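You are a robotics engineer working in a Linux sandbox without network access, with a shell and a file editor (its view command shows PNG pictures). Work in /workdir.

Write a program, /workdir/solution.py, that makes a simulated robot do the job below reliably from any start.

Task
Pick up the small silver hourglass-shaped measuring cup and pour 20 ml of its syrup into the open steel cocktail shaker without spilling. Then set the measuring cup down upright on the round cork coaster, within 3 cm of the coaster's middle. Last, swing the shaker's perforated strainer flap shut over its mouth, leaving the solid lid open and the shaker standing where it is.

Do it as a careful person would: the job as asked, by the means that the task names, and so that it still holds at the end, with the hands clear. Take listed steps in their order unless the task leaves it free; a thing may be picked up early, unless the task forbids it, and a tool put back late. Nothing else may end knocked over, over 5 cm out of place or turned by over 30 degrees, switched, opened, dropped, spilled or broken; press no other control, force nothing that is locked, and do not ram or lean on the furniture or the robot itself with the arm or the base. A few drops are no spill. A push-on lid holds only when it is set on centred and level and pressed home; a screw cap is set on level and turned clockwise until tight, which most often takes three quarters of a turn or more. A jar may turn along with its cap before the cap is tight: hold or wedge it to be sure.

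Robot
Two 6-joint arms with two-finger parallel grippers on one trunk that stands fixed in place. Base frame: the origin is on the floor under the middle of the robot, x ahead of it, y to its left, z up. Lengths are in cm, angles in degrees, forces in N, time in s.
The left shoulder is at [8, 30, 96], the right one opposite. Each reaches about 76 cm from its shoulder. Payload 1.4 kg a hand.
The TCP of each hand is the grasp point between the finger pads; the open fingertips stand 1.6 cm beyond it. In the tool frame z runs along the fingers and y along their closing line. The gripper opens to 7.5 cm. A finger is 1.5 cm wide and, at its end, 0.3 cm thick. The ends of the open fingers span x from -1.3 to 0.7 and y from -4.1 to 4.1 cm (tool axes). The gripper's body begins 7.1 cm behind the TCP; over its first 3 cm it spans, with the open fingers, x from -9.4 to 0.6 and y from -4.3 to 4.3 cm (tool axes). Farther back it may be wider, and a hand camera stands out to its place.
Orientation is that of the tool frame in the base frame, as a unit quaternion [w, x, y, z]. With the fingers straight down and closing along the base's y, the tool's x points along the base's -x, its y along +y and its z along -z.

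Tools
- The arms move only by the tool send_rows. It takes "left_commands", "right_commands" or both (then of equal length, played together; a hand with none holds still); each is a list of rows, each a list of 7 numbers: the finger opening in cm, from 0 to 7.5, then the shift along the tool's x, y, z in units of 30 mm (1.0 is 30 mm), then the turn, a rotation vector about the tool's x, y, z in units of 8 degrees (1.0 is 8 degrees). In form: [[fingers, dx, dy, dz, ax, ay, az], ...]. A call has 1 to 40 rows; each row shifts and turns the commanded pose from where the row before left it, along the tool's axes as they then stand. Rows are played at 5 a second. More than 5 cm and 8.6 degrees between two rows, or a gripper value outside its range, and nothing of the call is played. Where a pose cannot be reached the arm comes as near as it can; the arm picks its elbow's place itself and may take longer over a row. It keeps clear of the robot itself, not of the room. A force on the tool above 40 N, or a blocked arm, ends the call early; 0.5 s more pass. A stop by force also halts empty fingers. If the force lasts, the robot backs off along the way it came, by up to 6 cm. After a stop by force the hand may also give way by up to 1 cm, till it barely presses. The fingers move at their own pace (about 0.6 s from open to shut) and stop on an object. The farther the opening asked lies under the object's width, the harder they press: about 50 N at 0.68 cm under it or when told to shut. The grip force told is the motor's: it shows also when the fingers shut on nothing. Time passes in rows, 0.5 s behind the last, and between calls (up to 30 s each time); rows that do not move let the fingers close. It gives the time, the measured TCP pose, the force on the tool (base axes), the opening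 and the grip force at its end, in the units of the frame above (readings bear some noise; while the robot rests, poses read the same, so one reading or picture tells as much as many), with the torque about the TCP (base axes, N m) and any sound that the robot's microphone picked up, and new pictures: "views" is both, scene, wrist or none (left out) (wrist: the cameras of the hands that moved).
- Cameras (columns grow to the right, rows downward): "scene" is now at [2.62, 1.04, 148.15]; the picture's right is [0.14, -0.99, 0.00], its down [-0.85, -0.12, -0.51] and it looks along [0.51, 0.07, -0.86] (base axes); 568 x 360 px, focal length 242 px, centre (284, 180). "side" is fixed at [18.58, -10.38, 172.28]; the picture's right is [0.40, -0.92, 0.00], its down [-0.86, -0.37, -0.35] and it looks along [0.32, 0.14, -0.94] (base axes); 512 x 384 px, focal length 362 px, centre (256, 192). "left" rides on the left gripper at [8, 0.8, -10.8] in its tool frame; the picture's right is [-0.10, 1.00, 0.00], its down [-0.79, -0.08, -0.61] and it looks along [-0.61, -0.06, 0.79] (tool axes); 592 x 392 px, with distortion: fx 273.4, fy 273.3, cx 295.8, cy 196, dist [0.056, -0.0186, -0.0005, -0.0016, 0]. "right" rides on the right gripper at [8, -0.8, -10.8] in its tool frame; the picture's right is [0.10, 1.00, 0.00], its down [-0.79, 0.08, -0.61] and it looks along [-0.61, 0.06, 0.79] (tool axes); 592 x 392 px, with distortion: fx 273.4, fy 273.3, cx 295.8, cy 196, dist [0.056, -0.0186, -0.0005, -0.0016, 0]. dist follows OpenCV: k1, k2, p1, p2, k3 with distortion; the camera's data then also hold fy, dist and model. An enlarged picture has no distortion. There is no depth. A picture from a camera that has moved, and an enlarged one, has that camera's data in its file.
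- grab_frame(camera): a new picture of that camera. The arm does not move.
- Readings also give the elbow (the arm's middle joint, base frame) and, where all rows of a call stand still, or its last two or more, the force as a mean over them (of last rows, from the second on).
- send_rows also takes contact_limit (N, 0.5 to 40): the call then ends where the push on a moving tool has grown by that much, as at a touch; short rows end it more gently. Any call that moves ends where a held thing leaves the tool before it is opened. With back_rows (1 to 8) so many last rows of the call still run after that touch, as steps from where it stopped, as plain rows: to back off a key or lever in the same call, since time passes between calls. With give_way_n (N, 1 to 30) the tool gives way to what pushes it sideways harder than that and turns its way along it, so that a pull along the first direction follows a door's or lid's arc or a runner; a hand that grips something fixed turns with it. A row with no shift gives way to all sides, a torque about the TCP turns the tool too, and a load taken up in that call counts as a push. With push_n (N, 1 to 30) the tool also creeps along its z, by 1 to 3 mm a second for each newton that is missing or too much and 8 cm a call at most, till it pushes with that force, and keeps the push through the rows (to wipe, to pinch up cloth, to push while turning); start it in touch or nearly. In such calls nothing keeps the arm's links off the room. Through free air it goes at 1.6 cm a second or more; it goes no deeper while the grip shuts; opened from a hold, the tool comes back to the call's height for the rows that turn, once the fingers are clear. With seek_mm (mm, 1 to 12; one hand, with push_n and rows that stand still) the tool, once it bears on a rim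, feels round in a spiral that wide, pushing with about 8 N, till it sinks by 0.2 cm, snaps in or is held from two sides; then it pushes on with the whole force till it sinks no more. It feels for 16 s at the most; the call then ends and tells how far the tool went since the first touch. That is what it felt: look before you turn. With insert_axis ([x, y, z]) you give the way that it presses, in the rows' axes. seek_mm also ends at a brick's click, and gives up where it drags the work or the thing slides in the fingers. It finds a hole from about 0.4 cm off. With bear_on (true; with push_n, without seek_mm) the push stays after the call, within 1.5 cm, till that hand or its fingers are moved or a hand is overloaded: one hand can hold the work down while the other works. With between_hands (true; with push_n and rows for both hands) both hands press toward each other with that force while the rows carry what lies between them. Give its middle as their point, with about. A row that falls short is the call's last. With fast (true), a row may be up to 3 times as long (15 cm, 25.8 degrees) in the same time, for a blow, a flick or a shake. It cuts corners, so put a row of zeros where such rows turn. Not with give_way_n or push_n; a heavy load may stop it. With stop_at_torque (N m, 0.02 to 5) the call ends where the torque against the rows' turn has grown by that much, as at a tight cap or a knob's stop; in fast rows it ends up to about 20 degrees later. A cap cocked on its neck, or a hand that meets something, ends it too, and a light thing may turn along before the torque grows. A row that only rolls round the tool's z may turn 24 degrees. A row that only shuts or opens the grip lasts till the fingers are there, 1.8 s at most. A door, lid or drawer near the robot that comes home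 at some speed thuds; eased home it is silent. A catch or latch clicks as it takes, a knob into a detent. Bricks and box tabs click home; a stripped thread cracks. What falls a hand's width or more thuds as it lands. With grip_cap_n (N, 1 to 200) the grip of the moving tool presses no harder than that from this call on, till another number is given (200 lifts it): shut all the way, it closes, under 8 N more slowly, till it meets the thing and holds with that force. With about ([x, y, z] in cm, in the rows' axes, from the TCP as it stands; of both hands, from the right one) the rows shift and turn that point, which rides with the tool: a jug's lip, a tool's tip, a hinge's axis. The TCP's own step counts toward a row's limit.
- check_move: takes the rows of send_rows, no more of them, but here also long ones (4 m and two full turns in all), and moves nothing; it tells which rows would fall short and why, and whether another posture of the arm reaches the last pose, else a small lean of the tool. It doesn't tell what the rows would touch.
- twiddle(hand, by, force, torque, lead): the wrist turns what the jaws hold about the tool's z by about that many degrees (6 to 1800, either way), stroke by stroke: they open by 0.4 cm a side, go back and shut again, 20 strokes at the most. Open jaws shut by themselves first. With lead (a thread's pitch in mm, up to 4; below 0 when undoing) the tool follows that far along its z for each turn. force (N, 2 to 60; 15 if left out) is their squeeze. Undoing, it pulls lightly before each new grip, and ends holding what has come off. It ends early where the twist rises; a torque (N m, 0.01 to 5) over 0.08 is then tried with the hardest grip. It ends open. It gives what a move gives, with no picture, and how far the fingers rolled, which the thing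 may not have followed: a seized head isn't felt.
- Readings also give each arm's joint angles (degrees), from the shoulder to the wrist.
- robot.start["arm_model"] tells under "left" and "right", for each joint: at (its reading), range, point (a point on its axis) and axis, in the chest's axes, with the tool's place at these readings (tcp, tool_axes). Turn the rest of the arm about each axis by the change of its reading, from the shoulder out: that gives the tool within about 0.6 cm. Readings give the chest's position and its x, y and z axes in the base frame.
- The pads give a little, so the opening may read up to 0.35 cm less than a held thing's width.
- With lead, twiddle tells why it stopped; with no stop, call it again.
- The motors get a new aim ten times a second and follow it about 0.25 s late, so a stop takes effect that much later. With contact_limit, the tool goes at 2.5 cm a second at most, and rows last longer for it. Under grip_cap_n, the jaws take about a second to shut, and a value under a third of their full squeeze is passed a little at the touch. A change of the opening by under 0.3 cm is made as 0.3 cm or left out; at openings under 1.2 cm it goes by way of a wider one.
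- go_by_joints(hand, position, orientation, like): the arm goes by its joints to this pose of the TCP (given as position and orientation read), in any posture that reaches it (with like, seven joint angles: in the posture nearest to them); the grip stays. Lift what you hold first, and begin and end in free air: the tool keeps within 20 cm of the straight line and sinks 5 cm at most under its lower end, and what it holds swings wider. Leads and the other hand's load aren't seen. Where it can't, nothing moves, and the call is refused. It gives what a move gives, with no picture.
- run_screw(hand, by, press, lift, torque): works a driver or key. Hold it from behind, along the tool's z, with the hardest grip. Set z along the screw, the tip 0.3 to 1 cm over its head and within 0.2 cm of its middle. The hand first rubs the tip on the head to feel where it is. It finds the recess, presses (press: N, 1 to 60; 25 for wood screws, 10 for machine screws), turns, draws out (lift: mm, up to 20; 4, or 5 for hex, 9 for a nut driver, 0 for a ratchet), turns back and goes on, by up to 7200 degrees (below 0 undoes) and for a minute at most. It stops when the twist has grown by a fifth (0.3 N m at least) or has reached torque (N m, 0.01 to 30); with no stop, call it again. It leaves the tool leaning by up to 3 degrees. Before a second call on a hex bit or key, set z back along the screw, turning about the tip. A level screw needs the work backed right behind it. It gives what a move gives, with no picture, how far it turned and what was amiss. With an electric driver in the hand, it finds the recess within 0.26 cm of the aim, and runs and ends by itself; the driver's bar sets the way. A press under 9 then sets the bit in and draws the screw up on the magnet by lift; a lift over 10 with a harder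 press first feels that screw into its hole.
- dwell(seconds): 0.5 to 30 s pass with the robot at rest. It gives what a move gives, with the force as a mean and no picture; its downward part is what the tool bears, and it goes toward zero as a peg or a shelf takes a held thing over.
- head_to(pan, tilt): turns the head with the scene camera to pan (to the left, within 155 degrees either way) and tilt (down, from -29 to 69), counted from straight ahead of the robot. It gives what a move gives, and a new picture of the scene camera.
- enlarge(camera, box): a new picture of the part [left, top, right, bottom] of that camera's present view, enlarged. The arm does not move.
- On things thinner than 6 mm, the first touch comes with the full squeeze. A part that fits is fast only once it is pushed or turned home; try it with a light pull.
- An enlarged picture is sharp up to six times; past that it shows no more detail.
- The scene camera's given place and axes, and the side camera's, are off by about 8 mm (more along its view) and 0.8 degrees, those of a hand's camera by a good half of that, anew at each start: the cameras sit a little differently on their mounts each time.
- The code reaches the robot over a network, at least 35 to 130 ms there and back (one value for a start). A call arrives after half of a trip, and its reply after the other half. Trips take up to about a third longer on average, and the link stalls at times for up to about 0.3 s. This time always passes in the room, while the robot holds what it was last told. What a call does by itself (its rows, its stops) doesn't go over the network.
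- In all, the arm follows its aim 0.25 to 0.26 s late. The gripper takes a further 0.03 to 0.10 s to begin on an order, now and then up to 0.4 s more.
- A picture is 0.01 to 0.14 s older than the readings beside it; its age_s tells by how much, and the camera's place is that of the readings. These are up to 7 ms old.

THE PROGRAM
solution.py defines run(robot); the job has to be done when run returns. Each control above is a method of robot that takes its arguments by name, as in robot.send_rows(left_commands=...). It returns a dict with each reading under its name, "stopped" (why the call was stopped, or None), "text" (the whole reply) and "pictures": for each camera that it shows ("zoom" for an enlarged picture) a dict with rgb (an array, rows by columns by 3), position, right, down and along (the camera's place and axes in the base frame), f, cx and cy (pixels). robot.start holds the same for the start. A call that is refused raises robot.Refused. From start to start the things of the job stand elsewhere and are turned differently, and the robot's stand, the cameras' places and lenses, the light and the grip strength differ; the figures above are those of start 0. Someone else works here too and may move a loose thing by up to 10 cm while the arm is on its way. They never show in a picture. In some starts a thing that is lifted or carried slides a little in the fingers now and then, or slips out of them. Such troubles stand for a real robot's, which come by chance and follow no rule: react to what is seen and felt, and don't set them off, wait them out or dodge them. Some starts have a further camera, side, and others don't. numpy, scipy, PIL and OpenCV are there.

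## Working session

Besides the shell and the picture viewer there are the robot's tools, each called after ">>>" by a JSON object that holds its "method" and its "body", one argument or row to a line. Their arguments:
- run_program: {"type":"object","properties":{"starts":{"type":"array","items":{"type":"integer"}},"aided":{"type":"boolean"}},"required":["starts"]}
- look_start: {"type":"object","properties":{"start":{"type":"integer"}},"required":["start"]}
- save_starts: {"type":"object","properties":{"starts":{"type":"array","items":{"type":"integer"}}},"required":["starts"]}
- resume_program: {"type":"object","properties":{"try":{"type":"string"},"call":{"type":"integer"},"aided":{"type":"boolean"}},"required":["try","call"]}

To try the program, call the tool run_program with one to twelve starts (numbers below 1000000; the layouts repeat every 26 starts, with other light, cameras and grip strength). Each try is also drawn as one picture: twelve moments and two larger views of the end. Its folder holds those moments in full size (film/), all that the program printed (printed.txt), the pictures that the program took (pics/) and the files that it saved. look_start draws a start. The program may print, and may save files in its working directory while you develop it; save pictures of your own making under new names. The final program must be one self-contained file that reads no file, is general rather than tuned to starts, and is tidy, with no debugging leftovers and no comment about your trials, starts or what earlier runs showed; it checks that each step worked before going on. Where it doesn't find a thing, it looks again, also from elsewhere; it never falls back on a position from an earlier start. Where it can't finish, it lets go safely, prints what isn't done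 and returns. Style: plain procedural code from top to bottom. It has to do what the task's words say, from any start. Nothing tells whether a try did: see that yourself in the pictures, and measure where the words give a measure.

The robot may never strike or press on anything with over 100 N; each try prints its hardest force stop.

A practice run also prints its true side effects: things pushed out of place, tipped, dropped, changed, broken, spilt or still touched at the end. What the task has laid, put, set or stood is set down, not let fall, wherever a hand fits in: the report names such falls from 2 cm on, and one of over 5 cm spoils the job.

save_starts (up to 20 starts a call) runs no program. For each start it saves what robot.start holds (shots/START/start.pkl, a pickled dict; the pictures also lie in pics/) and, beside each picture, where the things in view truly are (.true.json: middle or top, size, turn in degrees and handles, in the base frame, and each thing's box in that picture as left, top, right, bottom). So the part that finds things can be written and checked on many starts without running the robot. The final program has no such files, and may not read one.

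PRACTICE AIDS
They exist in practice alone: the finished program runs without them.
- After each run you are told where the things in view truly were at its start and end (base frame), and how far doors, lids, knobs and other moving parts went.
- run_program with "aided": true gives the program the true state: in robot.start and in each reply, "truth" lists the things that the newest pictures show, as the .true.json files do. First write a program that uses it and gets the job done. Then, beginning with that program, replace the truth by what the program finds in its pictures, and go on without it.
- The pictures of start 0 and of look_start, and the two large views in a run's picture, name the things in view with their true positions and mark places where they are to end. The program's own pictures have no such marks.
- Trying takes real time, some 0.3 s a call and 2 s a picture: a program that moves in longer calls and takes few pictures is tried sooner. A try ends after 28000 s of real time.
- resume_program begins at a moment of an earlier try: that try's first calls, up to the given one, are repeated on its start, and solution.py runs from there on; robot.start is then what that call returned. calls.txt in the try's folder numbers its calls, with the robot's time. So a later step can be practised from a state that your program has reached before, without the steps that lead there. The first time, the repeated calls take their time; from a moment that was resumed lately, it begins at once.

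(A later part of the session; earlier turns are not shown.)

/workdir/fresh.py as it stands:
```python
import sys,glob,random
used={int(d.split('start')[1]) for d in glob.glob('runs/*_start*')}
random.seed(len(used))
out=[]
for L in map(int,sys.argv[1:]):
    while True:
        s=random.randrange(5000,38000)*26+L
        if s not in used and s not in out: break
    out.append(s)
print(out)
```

>>> {"method": "run_program", "body": {
  "starts": [954923,928555,926502,313144,257109,417213,701370,759510,484614,509108,935435,801741]
}}

```text
start 954923: the program ran to its end; ended at 280 s after 230 calls; force stops 0; side effects: none; picture: runs/061_start954923/film.png
truly, at the start (base frame, cm): jigger middle [32.4, 2.0, 76.4], turned -40.0 degrees; left cocktail shaker middle [46.6, 4.2, 79.9], turned -17.0 degrees; coaster middle [54.3, -23.1, 72.3], turned -46.0 degrees; left cocktail shaker strainer middle [50.6, 4.6, 92.5], turned to 102.0 degrees (shut 0.0, open 104.0); shot glass middle [54.1, 18.7, 75.0], turned 45.0 degrees; left cocktail shaker lid middle [43.0, 7.6, 91.9], turned to 102.1 degrees (shut 0.0, open 104.0); glasswasher start button middle [50.9, -29.7, 64.1], slid to -0.0 (shut 0.0, open 0.2); glasswasher program dial middle [31.9, -12.0, 64.7], turned to 0.0 degrees (shut 0.0, open 240.0)
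truly, at the end (base frame, cm): jigger middle [55.2, -22.6, 77.0], turned -61.0 degrees; left cocktail shaker middle [46.0, 4.4, 79.9], turned -22.0 degrees; coaster middle [54.3, -23.0, 72.3], turned -46.0 degrees; left cocktail shaker strainer middle [44.9, 2.8, 87.5], turned to -0.0 degrees (shut 0.0, open 104.0); left cocktail shaker lid middle [42.7, 8.2, 91.8], turned to 103.6 degrees (shut 0.0, open 104.0); shot glass middle [54.1, 18.7, 75.0], turned 45.0 degrees; glasswasher start button middle [50.9, -29.7, 64.1], slid to -0.0 (shut 0.0, open 0.2); glasswasher program dial middle [31.9, -12.0, 64.7], turned to 0.0 degrees (shut 0.0, open 240.0); glasswasher power button middle [25.4, -4.3, 64.1], slid to -0.0 (shut 0.0, open 0.2)
truly, parts that move: left cocktail shaker strainer turns from 0 (shut) to 104 (open) degrees: 102 at the start, -0 to 102.9 on the way, -0 at the end; left cocktail shaker lid turns from 0 (shut) to 104 (open) degrees: 102.1 at the start, 102.1 to 103.6 on the way, 103.6 at the end; glasswasher start button slides from 0 (shut) to 2 (open) mm: -0 at the start, -0 to -0 on the way, -0 at the end; glasswasher program dial turns from 0 (shut) to 240 (open) degrees: 0 at the start, 0 to 0 on the way, 0 at the end; glasswasher power button slides from 0 (shut) to 2 (open) mm: -0 at the start, -0 to -0 on the way, -0 at the end; glasswasher door turns from 0 (shut) to 88 (open) degrees: -0 at the start, -0 to -0 on the way, -0 at the end; machine isolator switch turns from 0 (shut) to 90 (open) degrees: 90 at the start, 90 to 90 on the way, 90 at the end
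Poured 19.1 ml of 24.0 ml.
Done.

start 928555: the program ran to its end; ended at 307 s after 257 calls; force stops 0; side effects: none; picture: runs/061_start928555/film.png
truly, at the start (base frame, cm): jigger middle [51.7, 15.1, 76.4], turned 53.0 degrees; left cocktail shaker middle [59.2, 4.4, 79.9], turned -168.0 degrees; coaster middle [50.4, -12.4, 72.3], turned 104.0 degrees; left cocktail shaker strainer middle [55.8, 2.1, 92.5], turned to 102.0 degrees (shut 0.0, open 104.0); shot glass middle [62.1, 33.8, 75.0], turned 45.0 degrees; glasswasher start button middle [50.9, -22.6, 64.1], slid to -0.0 (shut 0.0, open 0.2); glasswasher program dial middle [31.9, -4.9, 64.7], turned to 0.0 degrees (shut 0.0, open 240.0); left cocktail shaker lid middle [63.9, 3.2, 91.9], turned to 102.1 degrees (shut 0.0, open 104.0)
truly, at the end (base frame, cm): jigger middle [51.2, -11.7, 77.0], turned 134.0 degrees; left cocktail shaker middle [59.2, 4.4, 79.9], turned -169.0 degrees; coaster middle [50.4, -12.4, 72.3], turned 103.0 degrees; left cocktail shaker strainer middle [59.2, 6.4, 87.5], turned to -0.0 degrees (shut 0.0, open 104.0); shot glass middle [62.1, 33.8, 75.0], turned 45.0 degrees; glasswasher start button middle [50.9, -22.6, 64.1], slid to -0.0 (shut 0.0, open 0.2); glasswasher program dial middle [31.9, -4.9, 64.7], turned to 0.0 degrees (shut 0.0, open 240.0); glasswasher power button middle [25.4, 2.8, 64.1], slid to -0.0 (shut 0.0, open 0.2)
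truly, parts that move: left cocktail shaker strainer turns from 0 (shut) to 104 (open) degrees: 102 at the start, -0 to 102.1 on the way, -0 at the end; glasswasher start button slides from 0 (shut) to 2 (open) mm: -0 at the start, -0 to -0 on the way, -0 at the end; glasswasher program dial turns from 0 (shut) to 240 (open) degrees: 0 at the start, 0 to 0 on the way, 0 at the end; left cocktail shaker lid turns from 0 (shut) to 104 (open) degrees: 102.1 at the start, 102.1 to 102.9 on the way, 102.9 at the end; glasswasher door turns from 0 (shut) to 88 (open) degrees: -0 at the start, -0 to -0 on the way, -0 at the end; machine isolator switch turns from 0 (shut) to 90 (open) degrees: 90 at the start, 90 to 90 on the way, 90 at the end; glasswasher power button slides from 0 (shut) to 2 (open) mm: -0 at the start, -0 to -0 on the way, -0 at the end
Poured 19.1 ml of 25.3 ml.
Done.

start 926502: the program ran to its end; ended at 322 s after 280 calls; force stops 0; side effects: none; picture: runs/061_start926502/film.png
truly, at the start (base frame, cm): jigger middle [27.9, 3.5, 76.4], turned 124.0 degrees; left cocktail shaker middle [46.5, -4.7, 79.9], turned -112.0 degrees; coaster middle [57.4, -17.0, 72.3], turned -79.0 degrees; left cocktail shaker strainer middle [46.5, -8.7, 92.5], turned to 102.0 degrees (shut 0.0, open 104.0); shot glass middle [47.5, 19.2, 75.0], turned 45.0 degrees; glasswasher start button middle [47.4, -26.2, 64.1], slid to -0.0 (shut 0.0, open 0.2); left cocktail shaker lid middle [50.1, -1.3, 91.9], turned to 102.1 degrees (shut 0.0, open 104.0); glasswasher program dial middle [28.3, -8.4, 64.7], turned to 0.0 degrees (shut 0.0, open 240.0)
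truly, at the end (base frame, cm): jigger middle [58.0, -16.2, 77.0], turned 78.0 degrees; left cocktail shaker middle [46.5, -4.7, 79.9], turned -112.0 degrees; coaster middle [57.4, -17.0, 72.3], turned -79.0 degrees; left cocktail shaker strainer middle [44.8, -3.6, 87.5], turned to -0.0 degrees (shut 0.0, open 104.0); shot glass middle [47.5, 19.2, 75.0], turned 45.0 degrees; glasswasher start button middle [47.4, -26.2, 64.1], slid to -0.0 (shut 0.0, open 0.2); left cocktail shaker lid middle [50.1, -1.3, 91.8], turned to 102.9 degrees (shut 0.0, open 104.0); glasswasher program dial middle [28.3, -8.4, 64.7], turned to 0.0 degrees (shut 0.0, open 240.0)
truly, parts that move: left cocktail shaker strainer turns from 0 (shut) to 104 (open) degrees: 102 at the start, -0 to 102.1 on the way, -0 at the end; glasswasher start button slides from 0 (shut) to 2 (open) mm: -0 at the start, -0 to -0 on the way, -0 at the end; left cocktail shaker lid turns from 0 (shut) to 104 (open) degrees: 102.1 at the start, 102.1 to 102.9 on the way, 102.9 at the end; glasswasher program dial turns from 0 (shut) to 240 (open) degrees: 0 at the start, 0 to 0 on the way, 0 at the end; glasswasher door turns from 0 (shut) to 88 (open) degrees: -0 at the start, -0 to -0 on the way, -0 at the end; machine isolator switch turns from 0 (shut) to 90 (open) degrees: 90 at the start, 90 to 90 on the way, 90 at the end
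Poured 19.6 ml of 24.7 ml.
Done.

start 313144: the program ran to its end; ended at 480 s after 396 calls; force stops 0; side effects: none; picture: runs/061_start313144/film.png
truly, at the start (base frame, cm): jigger middle [35.4, 2.0, 76.4], turned 130.0 degrees; left cocktail shaker middle [65.8, 10.9, 79.9], turned 162.0 degrees; coaster middle [60.0, -13.6, 72.3], turned -119.0 degrees; left cocktail shaker strainer middle [61.8, 10.6, 92.5], turned to 102.0 degrees (shut 0.0, open 104.0); shot glass middle [56.5, 21.7, 75.0], turned 45.0 degrees; glasswasher start button middle [47.4, -26.2, 64.1], slid to -0.0 (shut 0.0, open 0.2); glasswasher program dial middle [28.3, -8.4, 64.7], turned to 0.0 degrees (shut 0.0, open 240.0); left cocktail shaker lid middle [69.3, 7.5, 91.9], turned to 102.1 degrees (shut 0.0, open 104.0)
truly, at the end (base frame, cm): jigger middle [60.9, -13.6, 77.0], turned 114.0 degrees; left cocktail shaker middle [65.8, 10.9, 79.9], turned 162.0 degrees; coaster middle [60.1, -13.7, 72.3], turned -119.0 degrees; left cocktail shaker strainer middle [66.7, 12.6, 87.5], turned to -0.0 degrees (shut 0.0, open 104.0); shot glass middle [56.5, 21.7, 75.0], turned 45.0 degrees; glasswasher start button middle [47.4, -26.2, 64.1], slid to -0.0 (shut 0.0, open 0.2); glasswasher program dial middle [28.3, -8.4, 64.7], turned to 0.0 degrees (shut 0.0, open 240.0)
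truly, parts that move: left cocktail shaker strainer turns from 0 (shut) to 104 (open) degrees: 102 at the start, -0 to 102.5 on the way, -0 at the end; glasswasher start button slides from 0 (shut) to 2 (open) mm: -0 at the start, -0 to -0 on the way, -0 at the end; glasswasher program dial turns from 0 (shut) to 240 (open) degrees: 0 at the start, 0 to 0 on the way, 0 at the end; left cocktail shaker lid turns from 0 (shut) to 104 (open) degrees: 102.1 at the start, 102.1 to 104 on the way, 104 at the end; glasswasher door turns from 0 (shut) to 88 (open) degrees: -0 at the start, -0 to -0 on the way, -0 at the end; machine isolator switch turns from 0 (shut) to 90 (open) degrees: 90 at the start, 90 to 90 on the way, 90 at the end
Poured 20.5 ml of 24.7 ml.
Done.

start 257109: the program ran to its end; ended at 275 s after 216 calls; force stops 0; side effects: none; picture: runs/061_start257109/film.png
truly, at the start (base frame, cm): jigger middle [32.4, 2.0, 76.4], turned -40.0 degrees; left cocktail shaker middle [46.6, 4.2, 79.9], turned -17.0 degrees; coaster middle [54.3, -23.1, 72.3], turned -46.0 degrees; left cocktail shaker strainer middle [50.6, 4.6, 92.5], turned to 102.0 degrees (shut 0.0, open 104.0); left cocktail shaker lid middle [43.0, 7.6, 91.9], turned to 102.1 degrees (shut 0.0, open 104.0); shot glass middle [54.1, 18.7, 75.0], turned 45.0 degrees; glasswasher start button middle [50.9, -29.7, 64.1], slid to -0.0 (shut 0.0, open 0.2); glasswasher program dial middle [31.9, -12.0, 64.7], turned to 0.0 degrees (shut 0.0, open 240.0)
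truly, at the end (base frame, cm): jigger middle [55.0, -22.8, 77.0], turned 49.0 degrees; left cocktail shaker middle [46.8, 4.4, 79.9], turned -13.0 degrees; coaster middle [54.3, -23.1, 72.3], turned -46.0 degrees; left cocktail shaker strainer middle [46.0, 2.6, 87.5], turned to -0.0 degrees (shut 0.0, open 104.0); left cocktail shaker lid middle [43.0, 7.5, 91.8], turned to 102.9 degrees (shut 0.0, open 104.0); shot glass middle [54.1, 18.7, 75.0], turned 45.0 degrees; glasswasher start button middle [50.9, -29.7, 64.1], slid to -0.0 (shut 0.0, open 0.2); glasswasher program dial middle [31.9, -12.0, 64.7], turned to 0.0 degrees (shut 0.0, open 240.0); glasswasher power button middle [25.4, -4.3, 64.1], slid to -0.0 (shut 0.0, open 0.2)
truly, parts that move: left cocktail shaker strainer turns from 0 (shut) to 104 (open) degrees: 102 at the start, -0 to 103.6 on the way, -0 at the end; left cocktail shaker lid turns from 0 (shut) to 104 (open) degrees: 102.1 at the start, 102.1 to 102.9 on the way, 102.9 at the end; glasswasher start button slides from 0 (shut) to 2 (open) mm: -0 at the start, -0 to -0 on the way, -0 at the end; glasswasher program dial turns from 0 (shut) to 240 (open) degrees: 0 at the start, 0 to 0 on the way, 0 at the end; glasswasher power button slides from 0 (shut) to 2 (open) mm: -0 at the start, -0 to -0 on the way, -0 at the end; glasswasher door turns from 0 (shut) to 88 (open) degrees: -0 at the start, -0 to -0 on the way, -0 at the end; machine isolator switch turns from 0 (shut) to 90 (open) degrees: 90 at the start, 90 to 90 on the way, 90 at the end
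Poured 20.8 ml of 24.7 ml.
Done.

start 417213: the program ran to its end; ended at 335 s after 268 calls; force stops 0; side effects: none; picture: runs/061_start417213/film.png
truly, at the start (base frame, cm): jigger middle [51.7, 15.1, 76.4], turned 53.0 degrees; left cocktail shaker middle [59.2, 4.4, 79.9], turned -168.0 degrees; coaster middle [50.4, -12.4, 72.3], turned 104.0 degrees; left cocktail shaker strainer middle [55.8, 2.1, 92.5], turned to 102.0 degrees (shut 0.0, open 104.0); shot glass middle [62.1, 33.8, 75.0], turned 45.0 degrees; glasswasher start button middle [50.9, -22.6, 64.1], slid to -0.0 (shut 0.0, open 0.2); glasswasher program dial middle [31.9, -4.9, 64.7], turned to 0.0 degrees (shut 0.0, open 240.0); left cocktail shaker lid middle [63.9, 3.2, 91.9], turned to 102.1 degrees (shut 0.0, open 104.0)
truly, at the end (base frame, cm): jigger middle [51.3, -12.2, 77.0], turned 53.0 degrees; left cocktail shaker middle [59.2, 4.4, 79.9], turned -168.0 degrees; coaster middle [50.4, -12.4, 72.3], turned 103.0 degrees; left cocktail shaker strainer middle [59.2, 6.4, 87.5], turned to -0.0 degrees (shut 0.0, open 104.0); shot glass middle [62.1, 33.8, 75.0], turned 45.0 degrees; glasswasher start button middle [50.9, -22.6, 64.1], slid to -0.0 (shut 0.0, open 0.2); glasswasher program dial middle [31.9, -4.9, 64.7], turned to 0.0 degrees (shut 0.0, open 240.0); glasswasher power button middle [25.4, 2.8, 64.1], slid to -0.0 (shut 0.0, open 0.2)
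truly, parts that move: left cocktail shaker strainer turns from 0 (shut) to 104 (open) degrees: 102 at the start, -0 to 102.1 on the way, -0 at the end; glasswasher start button slides from 0 (shut) to 2 (open) mm: -0 at the start, -0 to -0 on the way, -0 at the end; glasswasher program dial turns from 0 (shut) to 240 (open) degrees: 0 at the start, 0 to 0 on the way, 0 at the end; left cocktail shaker lid turns from 0 (shut) to 104 (open) degrees: 102.1 at the start, 102.1 to 103 on the way, 103 at the end; glasswasher door turns from 0 (shut) to 88 (open) degrees: -0 at the start, -0 to -0 on the way, -0 at the end; machine isolator switch turns from 0 (shut) to 90 (open) degrees: 90 at the start, 90 to 90 on the way, 90 at the end; glasswasher power button slides from 0 (shut) to 2 (open) mm: -0 at the start, -0 to -0 on the way, -0 at the end
Poured 19.0 ml of 25.2 ml.
Done.

start 701370: the program ran to its end; ended at 258 s after 213 calls; force stops 0; side effects: none; picture: runs/061_start701370/film.png
truly, at the start (base frame, cm): jigger middle [42.3, 15.4, 76.4], turned 109.0 degrees; left cocktail shaker middle [70.8, 8.7, 79.9], turned 137.0 degrees; coaster middle [50.7, -4.5, 72.3], turned 136.0 degrees; left cocktail shaker strainer middle [67.1, 10.1, 92.5], turned to 102.0 degrees (shut 0.0, open 104.0); glasswasher start button middle [47.4, -26.2, 64.1], slid to -0.0 (shut 0.0, open 0.2); shot glass middle [58.9, 19.3, 75.0], turned 45.0 degrees; glasswasher program dial middle [28.3, -8.4, 64.7], turned to 0.0 degrees (shut 0.0, open 240.0); left cocktail shaker lid middle [72.6, 4.1, 91.9], turned to 102.1 degrees (shut 0.0, open 104.0)
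truly, at the end (base frame, cm): jigger middle [50.9, -4.4, 77.0], turned 109.0 degrees; left cocktail shaker middle [70.8, 8.7, 79.9], turned 137.0 degrees; coaster middle [50.7, -4.5, 72.3], turned 136.0 degrees; left cocktail shaker strainer middle [72.4, 9.8, 87.5], turned to -0.0 degrees (shut 0.0, open 104.0); glasswasher start button middle [47.4, -26.2, 64.1], slid to -0.0 (shut 0.0, open 0.2); shot glass middle [58.9, 19.3, 75.0], turned 45.0 degrees; glasswasher program dial middle [28.3, -8.4, 64.7], turned to 0.0 degrees (shut 0.0, open 240.0)
truly, parts that move: left cocktail shaker strainer turns from 0 (shut) to 104 (open) degrees: 102 at the start, -0 to 102.1 on the way, -0 at the end; glasswasher start button slides from 0 (shut) to 2 (open) mm: -0 at the start, -0 to -0 on the way, -0 at the end; glasswasher program dial turns from 0 (shut) to 240 (open) degrees: 0 at the start, 0 to 0 on the way, 0 at the end; left cocktail shaker lid turns from 0 (shut) to 104 (open) degrees: 102.1 at the start, 102.1 to 102.9 on the way, 102.9 at the end; glasswasher door turns from 0 (shut) to 88 (open) degrees: -0 at the start, -0 to -0 on the way, -0 at the end; machine isolator switch turns from 0 (shut) to 90 (open) degrees: 90 at the start, 90 to 90 on the way, 90 at the end
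Poured 20.3 ml of 25.0 ml.
Done.

start 759510: the program ran to its end; ended at 330 s after 272 calls; force stops 0; side effects: none; picture: runs/061_start759510/film.png
truly, at the start (base frame, cm): jigger middle [40.4, -2.5, 76.4], turned 171.0 degrees; left cocktail shaker middle [71.6, -4.1, 79.9], turned -101.0 degrees; coaster middle [59.3, -17.2, 72.3], turned 89.0 degrees; left cocktail shaker strainer middle [72.4, -8.0, 92.5], turned to 102.0 degrees (shut 0.0, open 104.0); glasswasher start button middle [47.4, -40.3, 64.1], slid to -0.0 (shut 0.0, open 0.2); glasswasher program dial middle [28.3, -22.6, 64.7], turned to 0.0 degrees (shut 0.0, open 240.0); shot glass middle [59.0, 5.1, 75.0], turned 45.0 degrees
truly, at the end (base frame, cm): jigger middle [59.8, -17.4, 77.0], turned -109.0 degrees; left cocktail shaker middle [71.6, -4.1, 79.9], turned -101.0 degrees; coaster middle [59.3, -17.2, 72.3], turned 89.0 degrees; left cocktail shaker strainer middle [69.8, -3.3, 87.5], turned to -0.0 degrees (shut 0.0, open 104.0); glasswasher program dial middle [28.3, -22.6, 64.7], turned to 0.0 degrees (shut 0.0, open 240.0)
truly, parts that move: left cocktail shaker strainer turns from 0 (shut) to 104 (open) degrees: 102 at the start, -0 to 102.1 on the way, -0 at the end; glasswasher start button slides from 0 (shut) to 2 (open) mm: -0 at the start, -0 to -0 on the way, -0 at the end; glasswasher program dial turns from 0 (shut) to 240 (open) degrees: 0 at the start, 0 to 0 on the way, 0 at the end; left cocktail shaker lid turns from 0 (shut) to 104 (open) degrees: 102.1 at the start, 102.1 to 102.9 on the way, 102.9 at the end; glasswasher door turns from 0 (shut) to 88 (open) degrees: -0 at the start, -0 to -0 on the way, -0 at the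 end; machine isolator switch turns from 0 (shut) to 90 (open) degrees: 90 at the start, 90 to 90 on the way, 90 at the end
Poured 19.3 ml of 24.9 ml.
Done.

start 484614: the program ran to its end; ended at 336 s after 295 calls; force stops 0; side effects: none; picture: runs/061_start484614/film.png
truly, at the start (base frame, cm): jigger middle [35.4, 2.0, 76.4], turned 130.0 degrees; left cocktail shaker middle [65.8, 10.9, 79.9], turned 162.0 degrees; coaster middle [60.0, -13.6, 72.3], turned -119.0 degrees; left cocktail shaker strainer middle [61.8, 10.6, 92.5], turned to 102.0 degrees (shut 0.0, open 104.0); shot glass middle [56.5, 21.7, 75.0], turned 45.0 degrees; glasswasher start button middle [47.4, -26.2, 64.1], slid to -0.0 (shut 0.0, open 0.2); glasswasher program dial middle [28.3, -8.4, 64.7], turned to 0.0 degrees (shut 0.0, open 240.0); left cocktail shaker lid middle [69.3, 7.5, 91.9], turned to 102.1 degrees (shut 0.0, open 104.0)
truly, at the end (base frame, cm): jigger middle [60.6, -13.1, 77.0], turned 118.0 degrees; left cocktail shaker middle [65.8, 10.9, 79.9], turned 162.0 degrees; coaster middle [60.0, -13.6, 72.3], turned -119.0 degrees; left cocktail shaker strainer middle [66.7, 12.6, 87.5], turned to -0.0 degrees (shut 0.0, open 104.0); shot glass middle [56.5, 21.7, 75.0], turned 45.0 degrees; glasswasher start button middle [47.4, -26.2, 64.1], slid to -0.0 (shut 0.0, open 0.2); glasswasher program dial middle [28.3, -8.4, 64.7], turned to 0.0 degrees (shut 0.0, open 240.0)
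truly, parts that move: left cocktail shaker strainer turns from 0 (shut) to 104 (open) degrees: 102 at the start, -0 to 102.1 on the way, -0 at the end; glasswasher start button slides from 0 (shut) to 2 (open) mm: -0 at the start, -0 to -0 on the way, -0 at the end; glasswasher program dial turns from 0 (shut) to 240 (open) degrees: 0 at the start, 0 to 0 on the way, 0 at the end; left cocktail shaker lid turns from 0 (shut) to 104 (open) degrees: 102.1 at the start, 102.1 to 102.8 on the way, 102.8 at the end; glasswasher door turns from 0 (shut) to 88 (open) degrees: -0 at the start, -0 to -0 on the way, -0 at the end; machine isolator switch turns from 0 (shut) to 90 (open) degrees: 90 at the start, 90 to 90 on the way, 90 at the end
Poured 20.6 ml of 24.7 ml.
Done.

start 509108: the program ran to its end; ended at 422 s after 352 calls; force stops 0; side effects: none; picture: runs/061_start509108/film.png
truly, at the start (base frame, cm): jigger middle [33.4, -5.1, 76.4], turned 42.0 degrees; left cocktail shaker middle [65.0, -4.3, 79.9], turned 174.0 degrees; coaster middle [45.1, 2.0, 72.3], turned -18.0 degrees; left cocktail shaker strainer middle [61.1, -5.5, 92.5], turned to 102.0 degrees (shut 0.0, open 104.0); shot glass middle [53.1, 25.1, 75.0], turned 45.0 degrees; glasswasher start button middle [50.9, -29.7, 64.1], slid to -0.0 (shut 0.0, open 0.2); glasswasher program dial middle [31.9, -12.0, 64.7], turned to 0.0 degrees (shut 0.0, open 240.0); left cocktail shaker lid middle [69.2, -6.9, 91.9], turned to 102.1 degrees (shut 0.0, open 104.0)
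truly, at the end (base frame, cm): jigger middle [45.6, 2.6, 77.0], turned 30.0 degrees; left cocktail shaker middle [65.0, -4.3, 79.9], turned 175.0 degrees; coaster middle [45.1, 2.0, 72.3], turned -18.0 degrees; left cocktail shaker strainer middle [65.5, -2.4, 87.5], turned to -0.0 degrees (shut 0.0, open 104.0); shot glass middle [53.1, 25.1, 75.0], turned 45.0 degrees; glasswasher start button middle [50.9, -29.7, 64.1], slid to -0.0 (shut 0.0, open 0.2); glasswasher program dial middle [31.9, -12.0, 64.7], turned to 0.0 degrees (shut 0.0, open 240.0); glasswasher power button middle [25.4, -4.3, 64.1], slid to -0.0 (shut 0.0, open 0.2)
truly, parts that move: left cocktail shaker strainer turns from 0 (shut) to 104 (open) degrees: 102 at the start, -0 to 102.3 on the way, -0 at the end; glasswasher start button slides from 0 (shut) to 2 (open) mm: -0 at the start, -0 to -0 on the way, -0 at the end; glasswasher program dial turns from 0 (shut) to 240 (open) degrees: 0 at the start, 0 to 0 on the way, 0 at the end; left cocktail shaker lid turns from 0 (shut) to 104 (open) degrees: 102.1 at the start, 102.1 to 103.9 on the way, 103.9 at the end; glasswasher door turns from 0 (shut) to 88 (open) degrees: -0 at the start, -0 to -0 on the way, -0 at the end; glasswasher power button slides from 0 (shut) to 2 (open) mm: -0 at the start, -0 to -0 on the way, -0 at the end; machine isolator switch turns from 0 (shut) to 90 (open) degrees: 90 at the start, 90 to 90 on the way, 90 at the end
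Poured 21.2 ml of 24.8 ml.
Done.

start 935435: the program ran to its end; ended at 371 s after 300 calls; force stops 0; side effects: none; picture: runs/061_start935435/film.png
truly, at the start (base frame, cm): jigger middle [30.4, -1.6, 76.4], turned 173.0 degrees; left cocktail shaker middle [47.1, 2.6, 79.9], turned -51.0 degrees; coaster middle [52.8, -15.6, 72.3], turned 24.0 degrees; left cocktail shaker strainer middle [50.6, 0.7, 92.5], turned to 102.0 degrees (shut 0.0, open 104.0); shot glass middle [50.6, 22.3, 75.0], turned 45.0 degrees; left cocktail shaker lid middle [46.0, 7.4, 91.9], turned to 102.1 degrees (shut 0.0, open 104.0); glasswasher start button middle [47.4, -26.2, 64.1], slid to -0.0 (shut 0.0, open 0.2); glasswasher program dial middle [28.3, -8.4, 64.7], turned to 0.0 degrees (shut 0.0, open 240.0)
truly, at the end (base frame, cm): jigger middle [53.7, -16.2, 77.0], turned -137.0 degrees; left cocktail shaker middle [47.1, 2.6, 79.9], turned -51.0 degrees; coaster middle [52.8, -15.6, 72.3], turned 24.0 degrees; left cocktail shaker strainer middle [45.4, 1.7, 87.5], turned to -0.0 degrees (shut 0.0, open 104.0); left cocktail shaker lid middle [46.0, 7.5, 91.8], turned to 103.2 degrees (shut 0.0, open 104.0); shot glass middle [50.6, 22.3, 75.0], turned 45.0 degrees; glasswasher start button middle [47.4, -26.2, 64.1], slid to -0.0 (shut 0.0, open 0.2); glasswasher program dial middle [28.3, -8.4, 64.7], turned to 0.0 degrees (shut 0.0, open 240.0)
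truly, parts that move: left cocktail shaker strainer turns from 0 (shut) to 104 (open) degrees: 102 at the start, -0 to 102.1 on the way, -0 at the end; left cocktail shaker lid turns from 0 (shut) to 104 (open) degrees: 102.1 at the start, 102.1 to 103.2 on the way, 103.2 at the end; glasswasher start button slides from 0 (shut) to 2 (open) mm: -0 at the start, -0 to -0 on the way, -0 at the end; glasswasher program dial turns from 0 (shut) to 240 (open) degrees: 0 at the start, 0 to 0 on the way, 0 at the end; glasswasher door turns from 0 (shut) to 88 (open) degrees: -0 at the start, -0 to -0 on the way, -0 at the end; machine isolator switch turns from 0 (shut) to 90 (open) degrees: 90 at the start, 90 to 90 on the way, 90 at the end
Poured 19.1 ml of 24.4 ml.
Done.

start 801741: the program ran to its end; ended at 315 s after 295 calls; force stops 0; side effects: none; picture: runs/061_start801741/film.png
truly, at the start (base frame, cm): jigger middle [34.0, 0.9, 76.4], turned 172.0 degrees; left cocktail shaker middle [44.9, 16.2, 79.9], turned -31.0 degrees; coaster middle [54.2, -11.2, 72.3], turned -50.0 degrees; left cocktail shaker strainer middle [48.9, 15.6, 92.5], turned to 102.0 degrees (shut 0.0, open 104.0); left cocktail shaker lid middle [42.2, 20.3, 91.9], turned to 102.1 degrees (shut 0.0, open 104.0); shot glass middle [51.8, 23.5, 75.0], turned 45.0 degrees; glasswasher start button middle [50.9, -22.6, 64.1], slid to -0.0 (shut 0.0, open 0.2); glasswasher program dial middle [31.9, -4.9, 64.7], turned to 0.0 degrees (shut 0.0, open 240.0)
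truly, at the end (base frame, cm): jigger middle [54.7, -10.9, 77.0], turned 160.0 degrees; left cocktail shaker middle [44.9, 16.2, 79.9], turned -31.0 degrees; coaster middle [54.2, -11.2, 72.3], turned -50.0 degrees; left cocktail shaker strainer middle [43.6, 14.8, 87.5], turned to -0.0 degrees (shut 0.0, open 104.0); left cocktail shaker lid middle [42.2, 20.4, 91.9], turned to 102.8 degrees (shut 0.0, open 104.0); shot glass middle [51.8, 23.5, 75.0], turned 45.0 degrees; glasswasher start button middle [50.9, -22.6, 64.1], slid to -0.0 (shut 0.0, open 0.2); glasswasher program dial middle [31.9, -4.9, 64.7], turned to 0.0 degrees (shut 0.0, open 240.0)
truly, parts that move: left cocktail shaker strainer turns from 0 (shut) to 104 (open) degrees: 102 at the start, -0 to 102.1 on the way, -0 at the end; left cocktail shaker lid turns from 0 (shut) to 104 (open) degrees: 102.1 at the start, 102.1 to 102.8 on the way, 102.8 at the end; glasswasher start button slides from 0 (shut) to 2 (open) mm: -0 at the start, -0 to -0 on the way, -0 at the end; glasswasher program dial turns from 0 (shut) to 240 (open) degrees: 0 at the start, 0 to 0 on the way, 0 at the end; glasswasher door turns from 0 (shut) to 88 (open) degrees: -0 at the start, -0 to -0 on the way, -0 at the end; glasswasher power button slides from 0 (shut) to 2 (open) mm: -0 at the start, -0 to -0 on the way, -0 at the end; machine isolator switch turns from 0 (shut) to 90 (open) degrees: 90 at the start, 90 to 90 on the way, 90 at the end
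Trouble: the cup slides in the fingers
Poured 20.3 ml of 25.1 ml.
Done.
```

```bash
cd /workdir; cmp solution.py solution_060.py; python3 fresh.py 1 3 4 6 8 9 11 12 13 16 19 22
```

```text
[220273, 948691, 301864, 945054, 908110, 220359, 625701, 466400, 865787, 441106, 784101, 183062]
```

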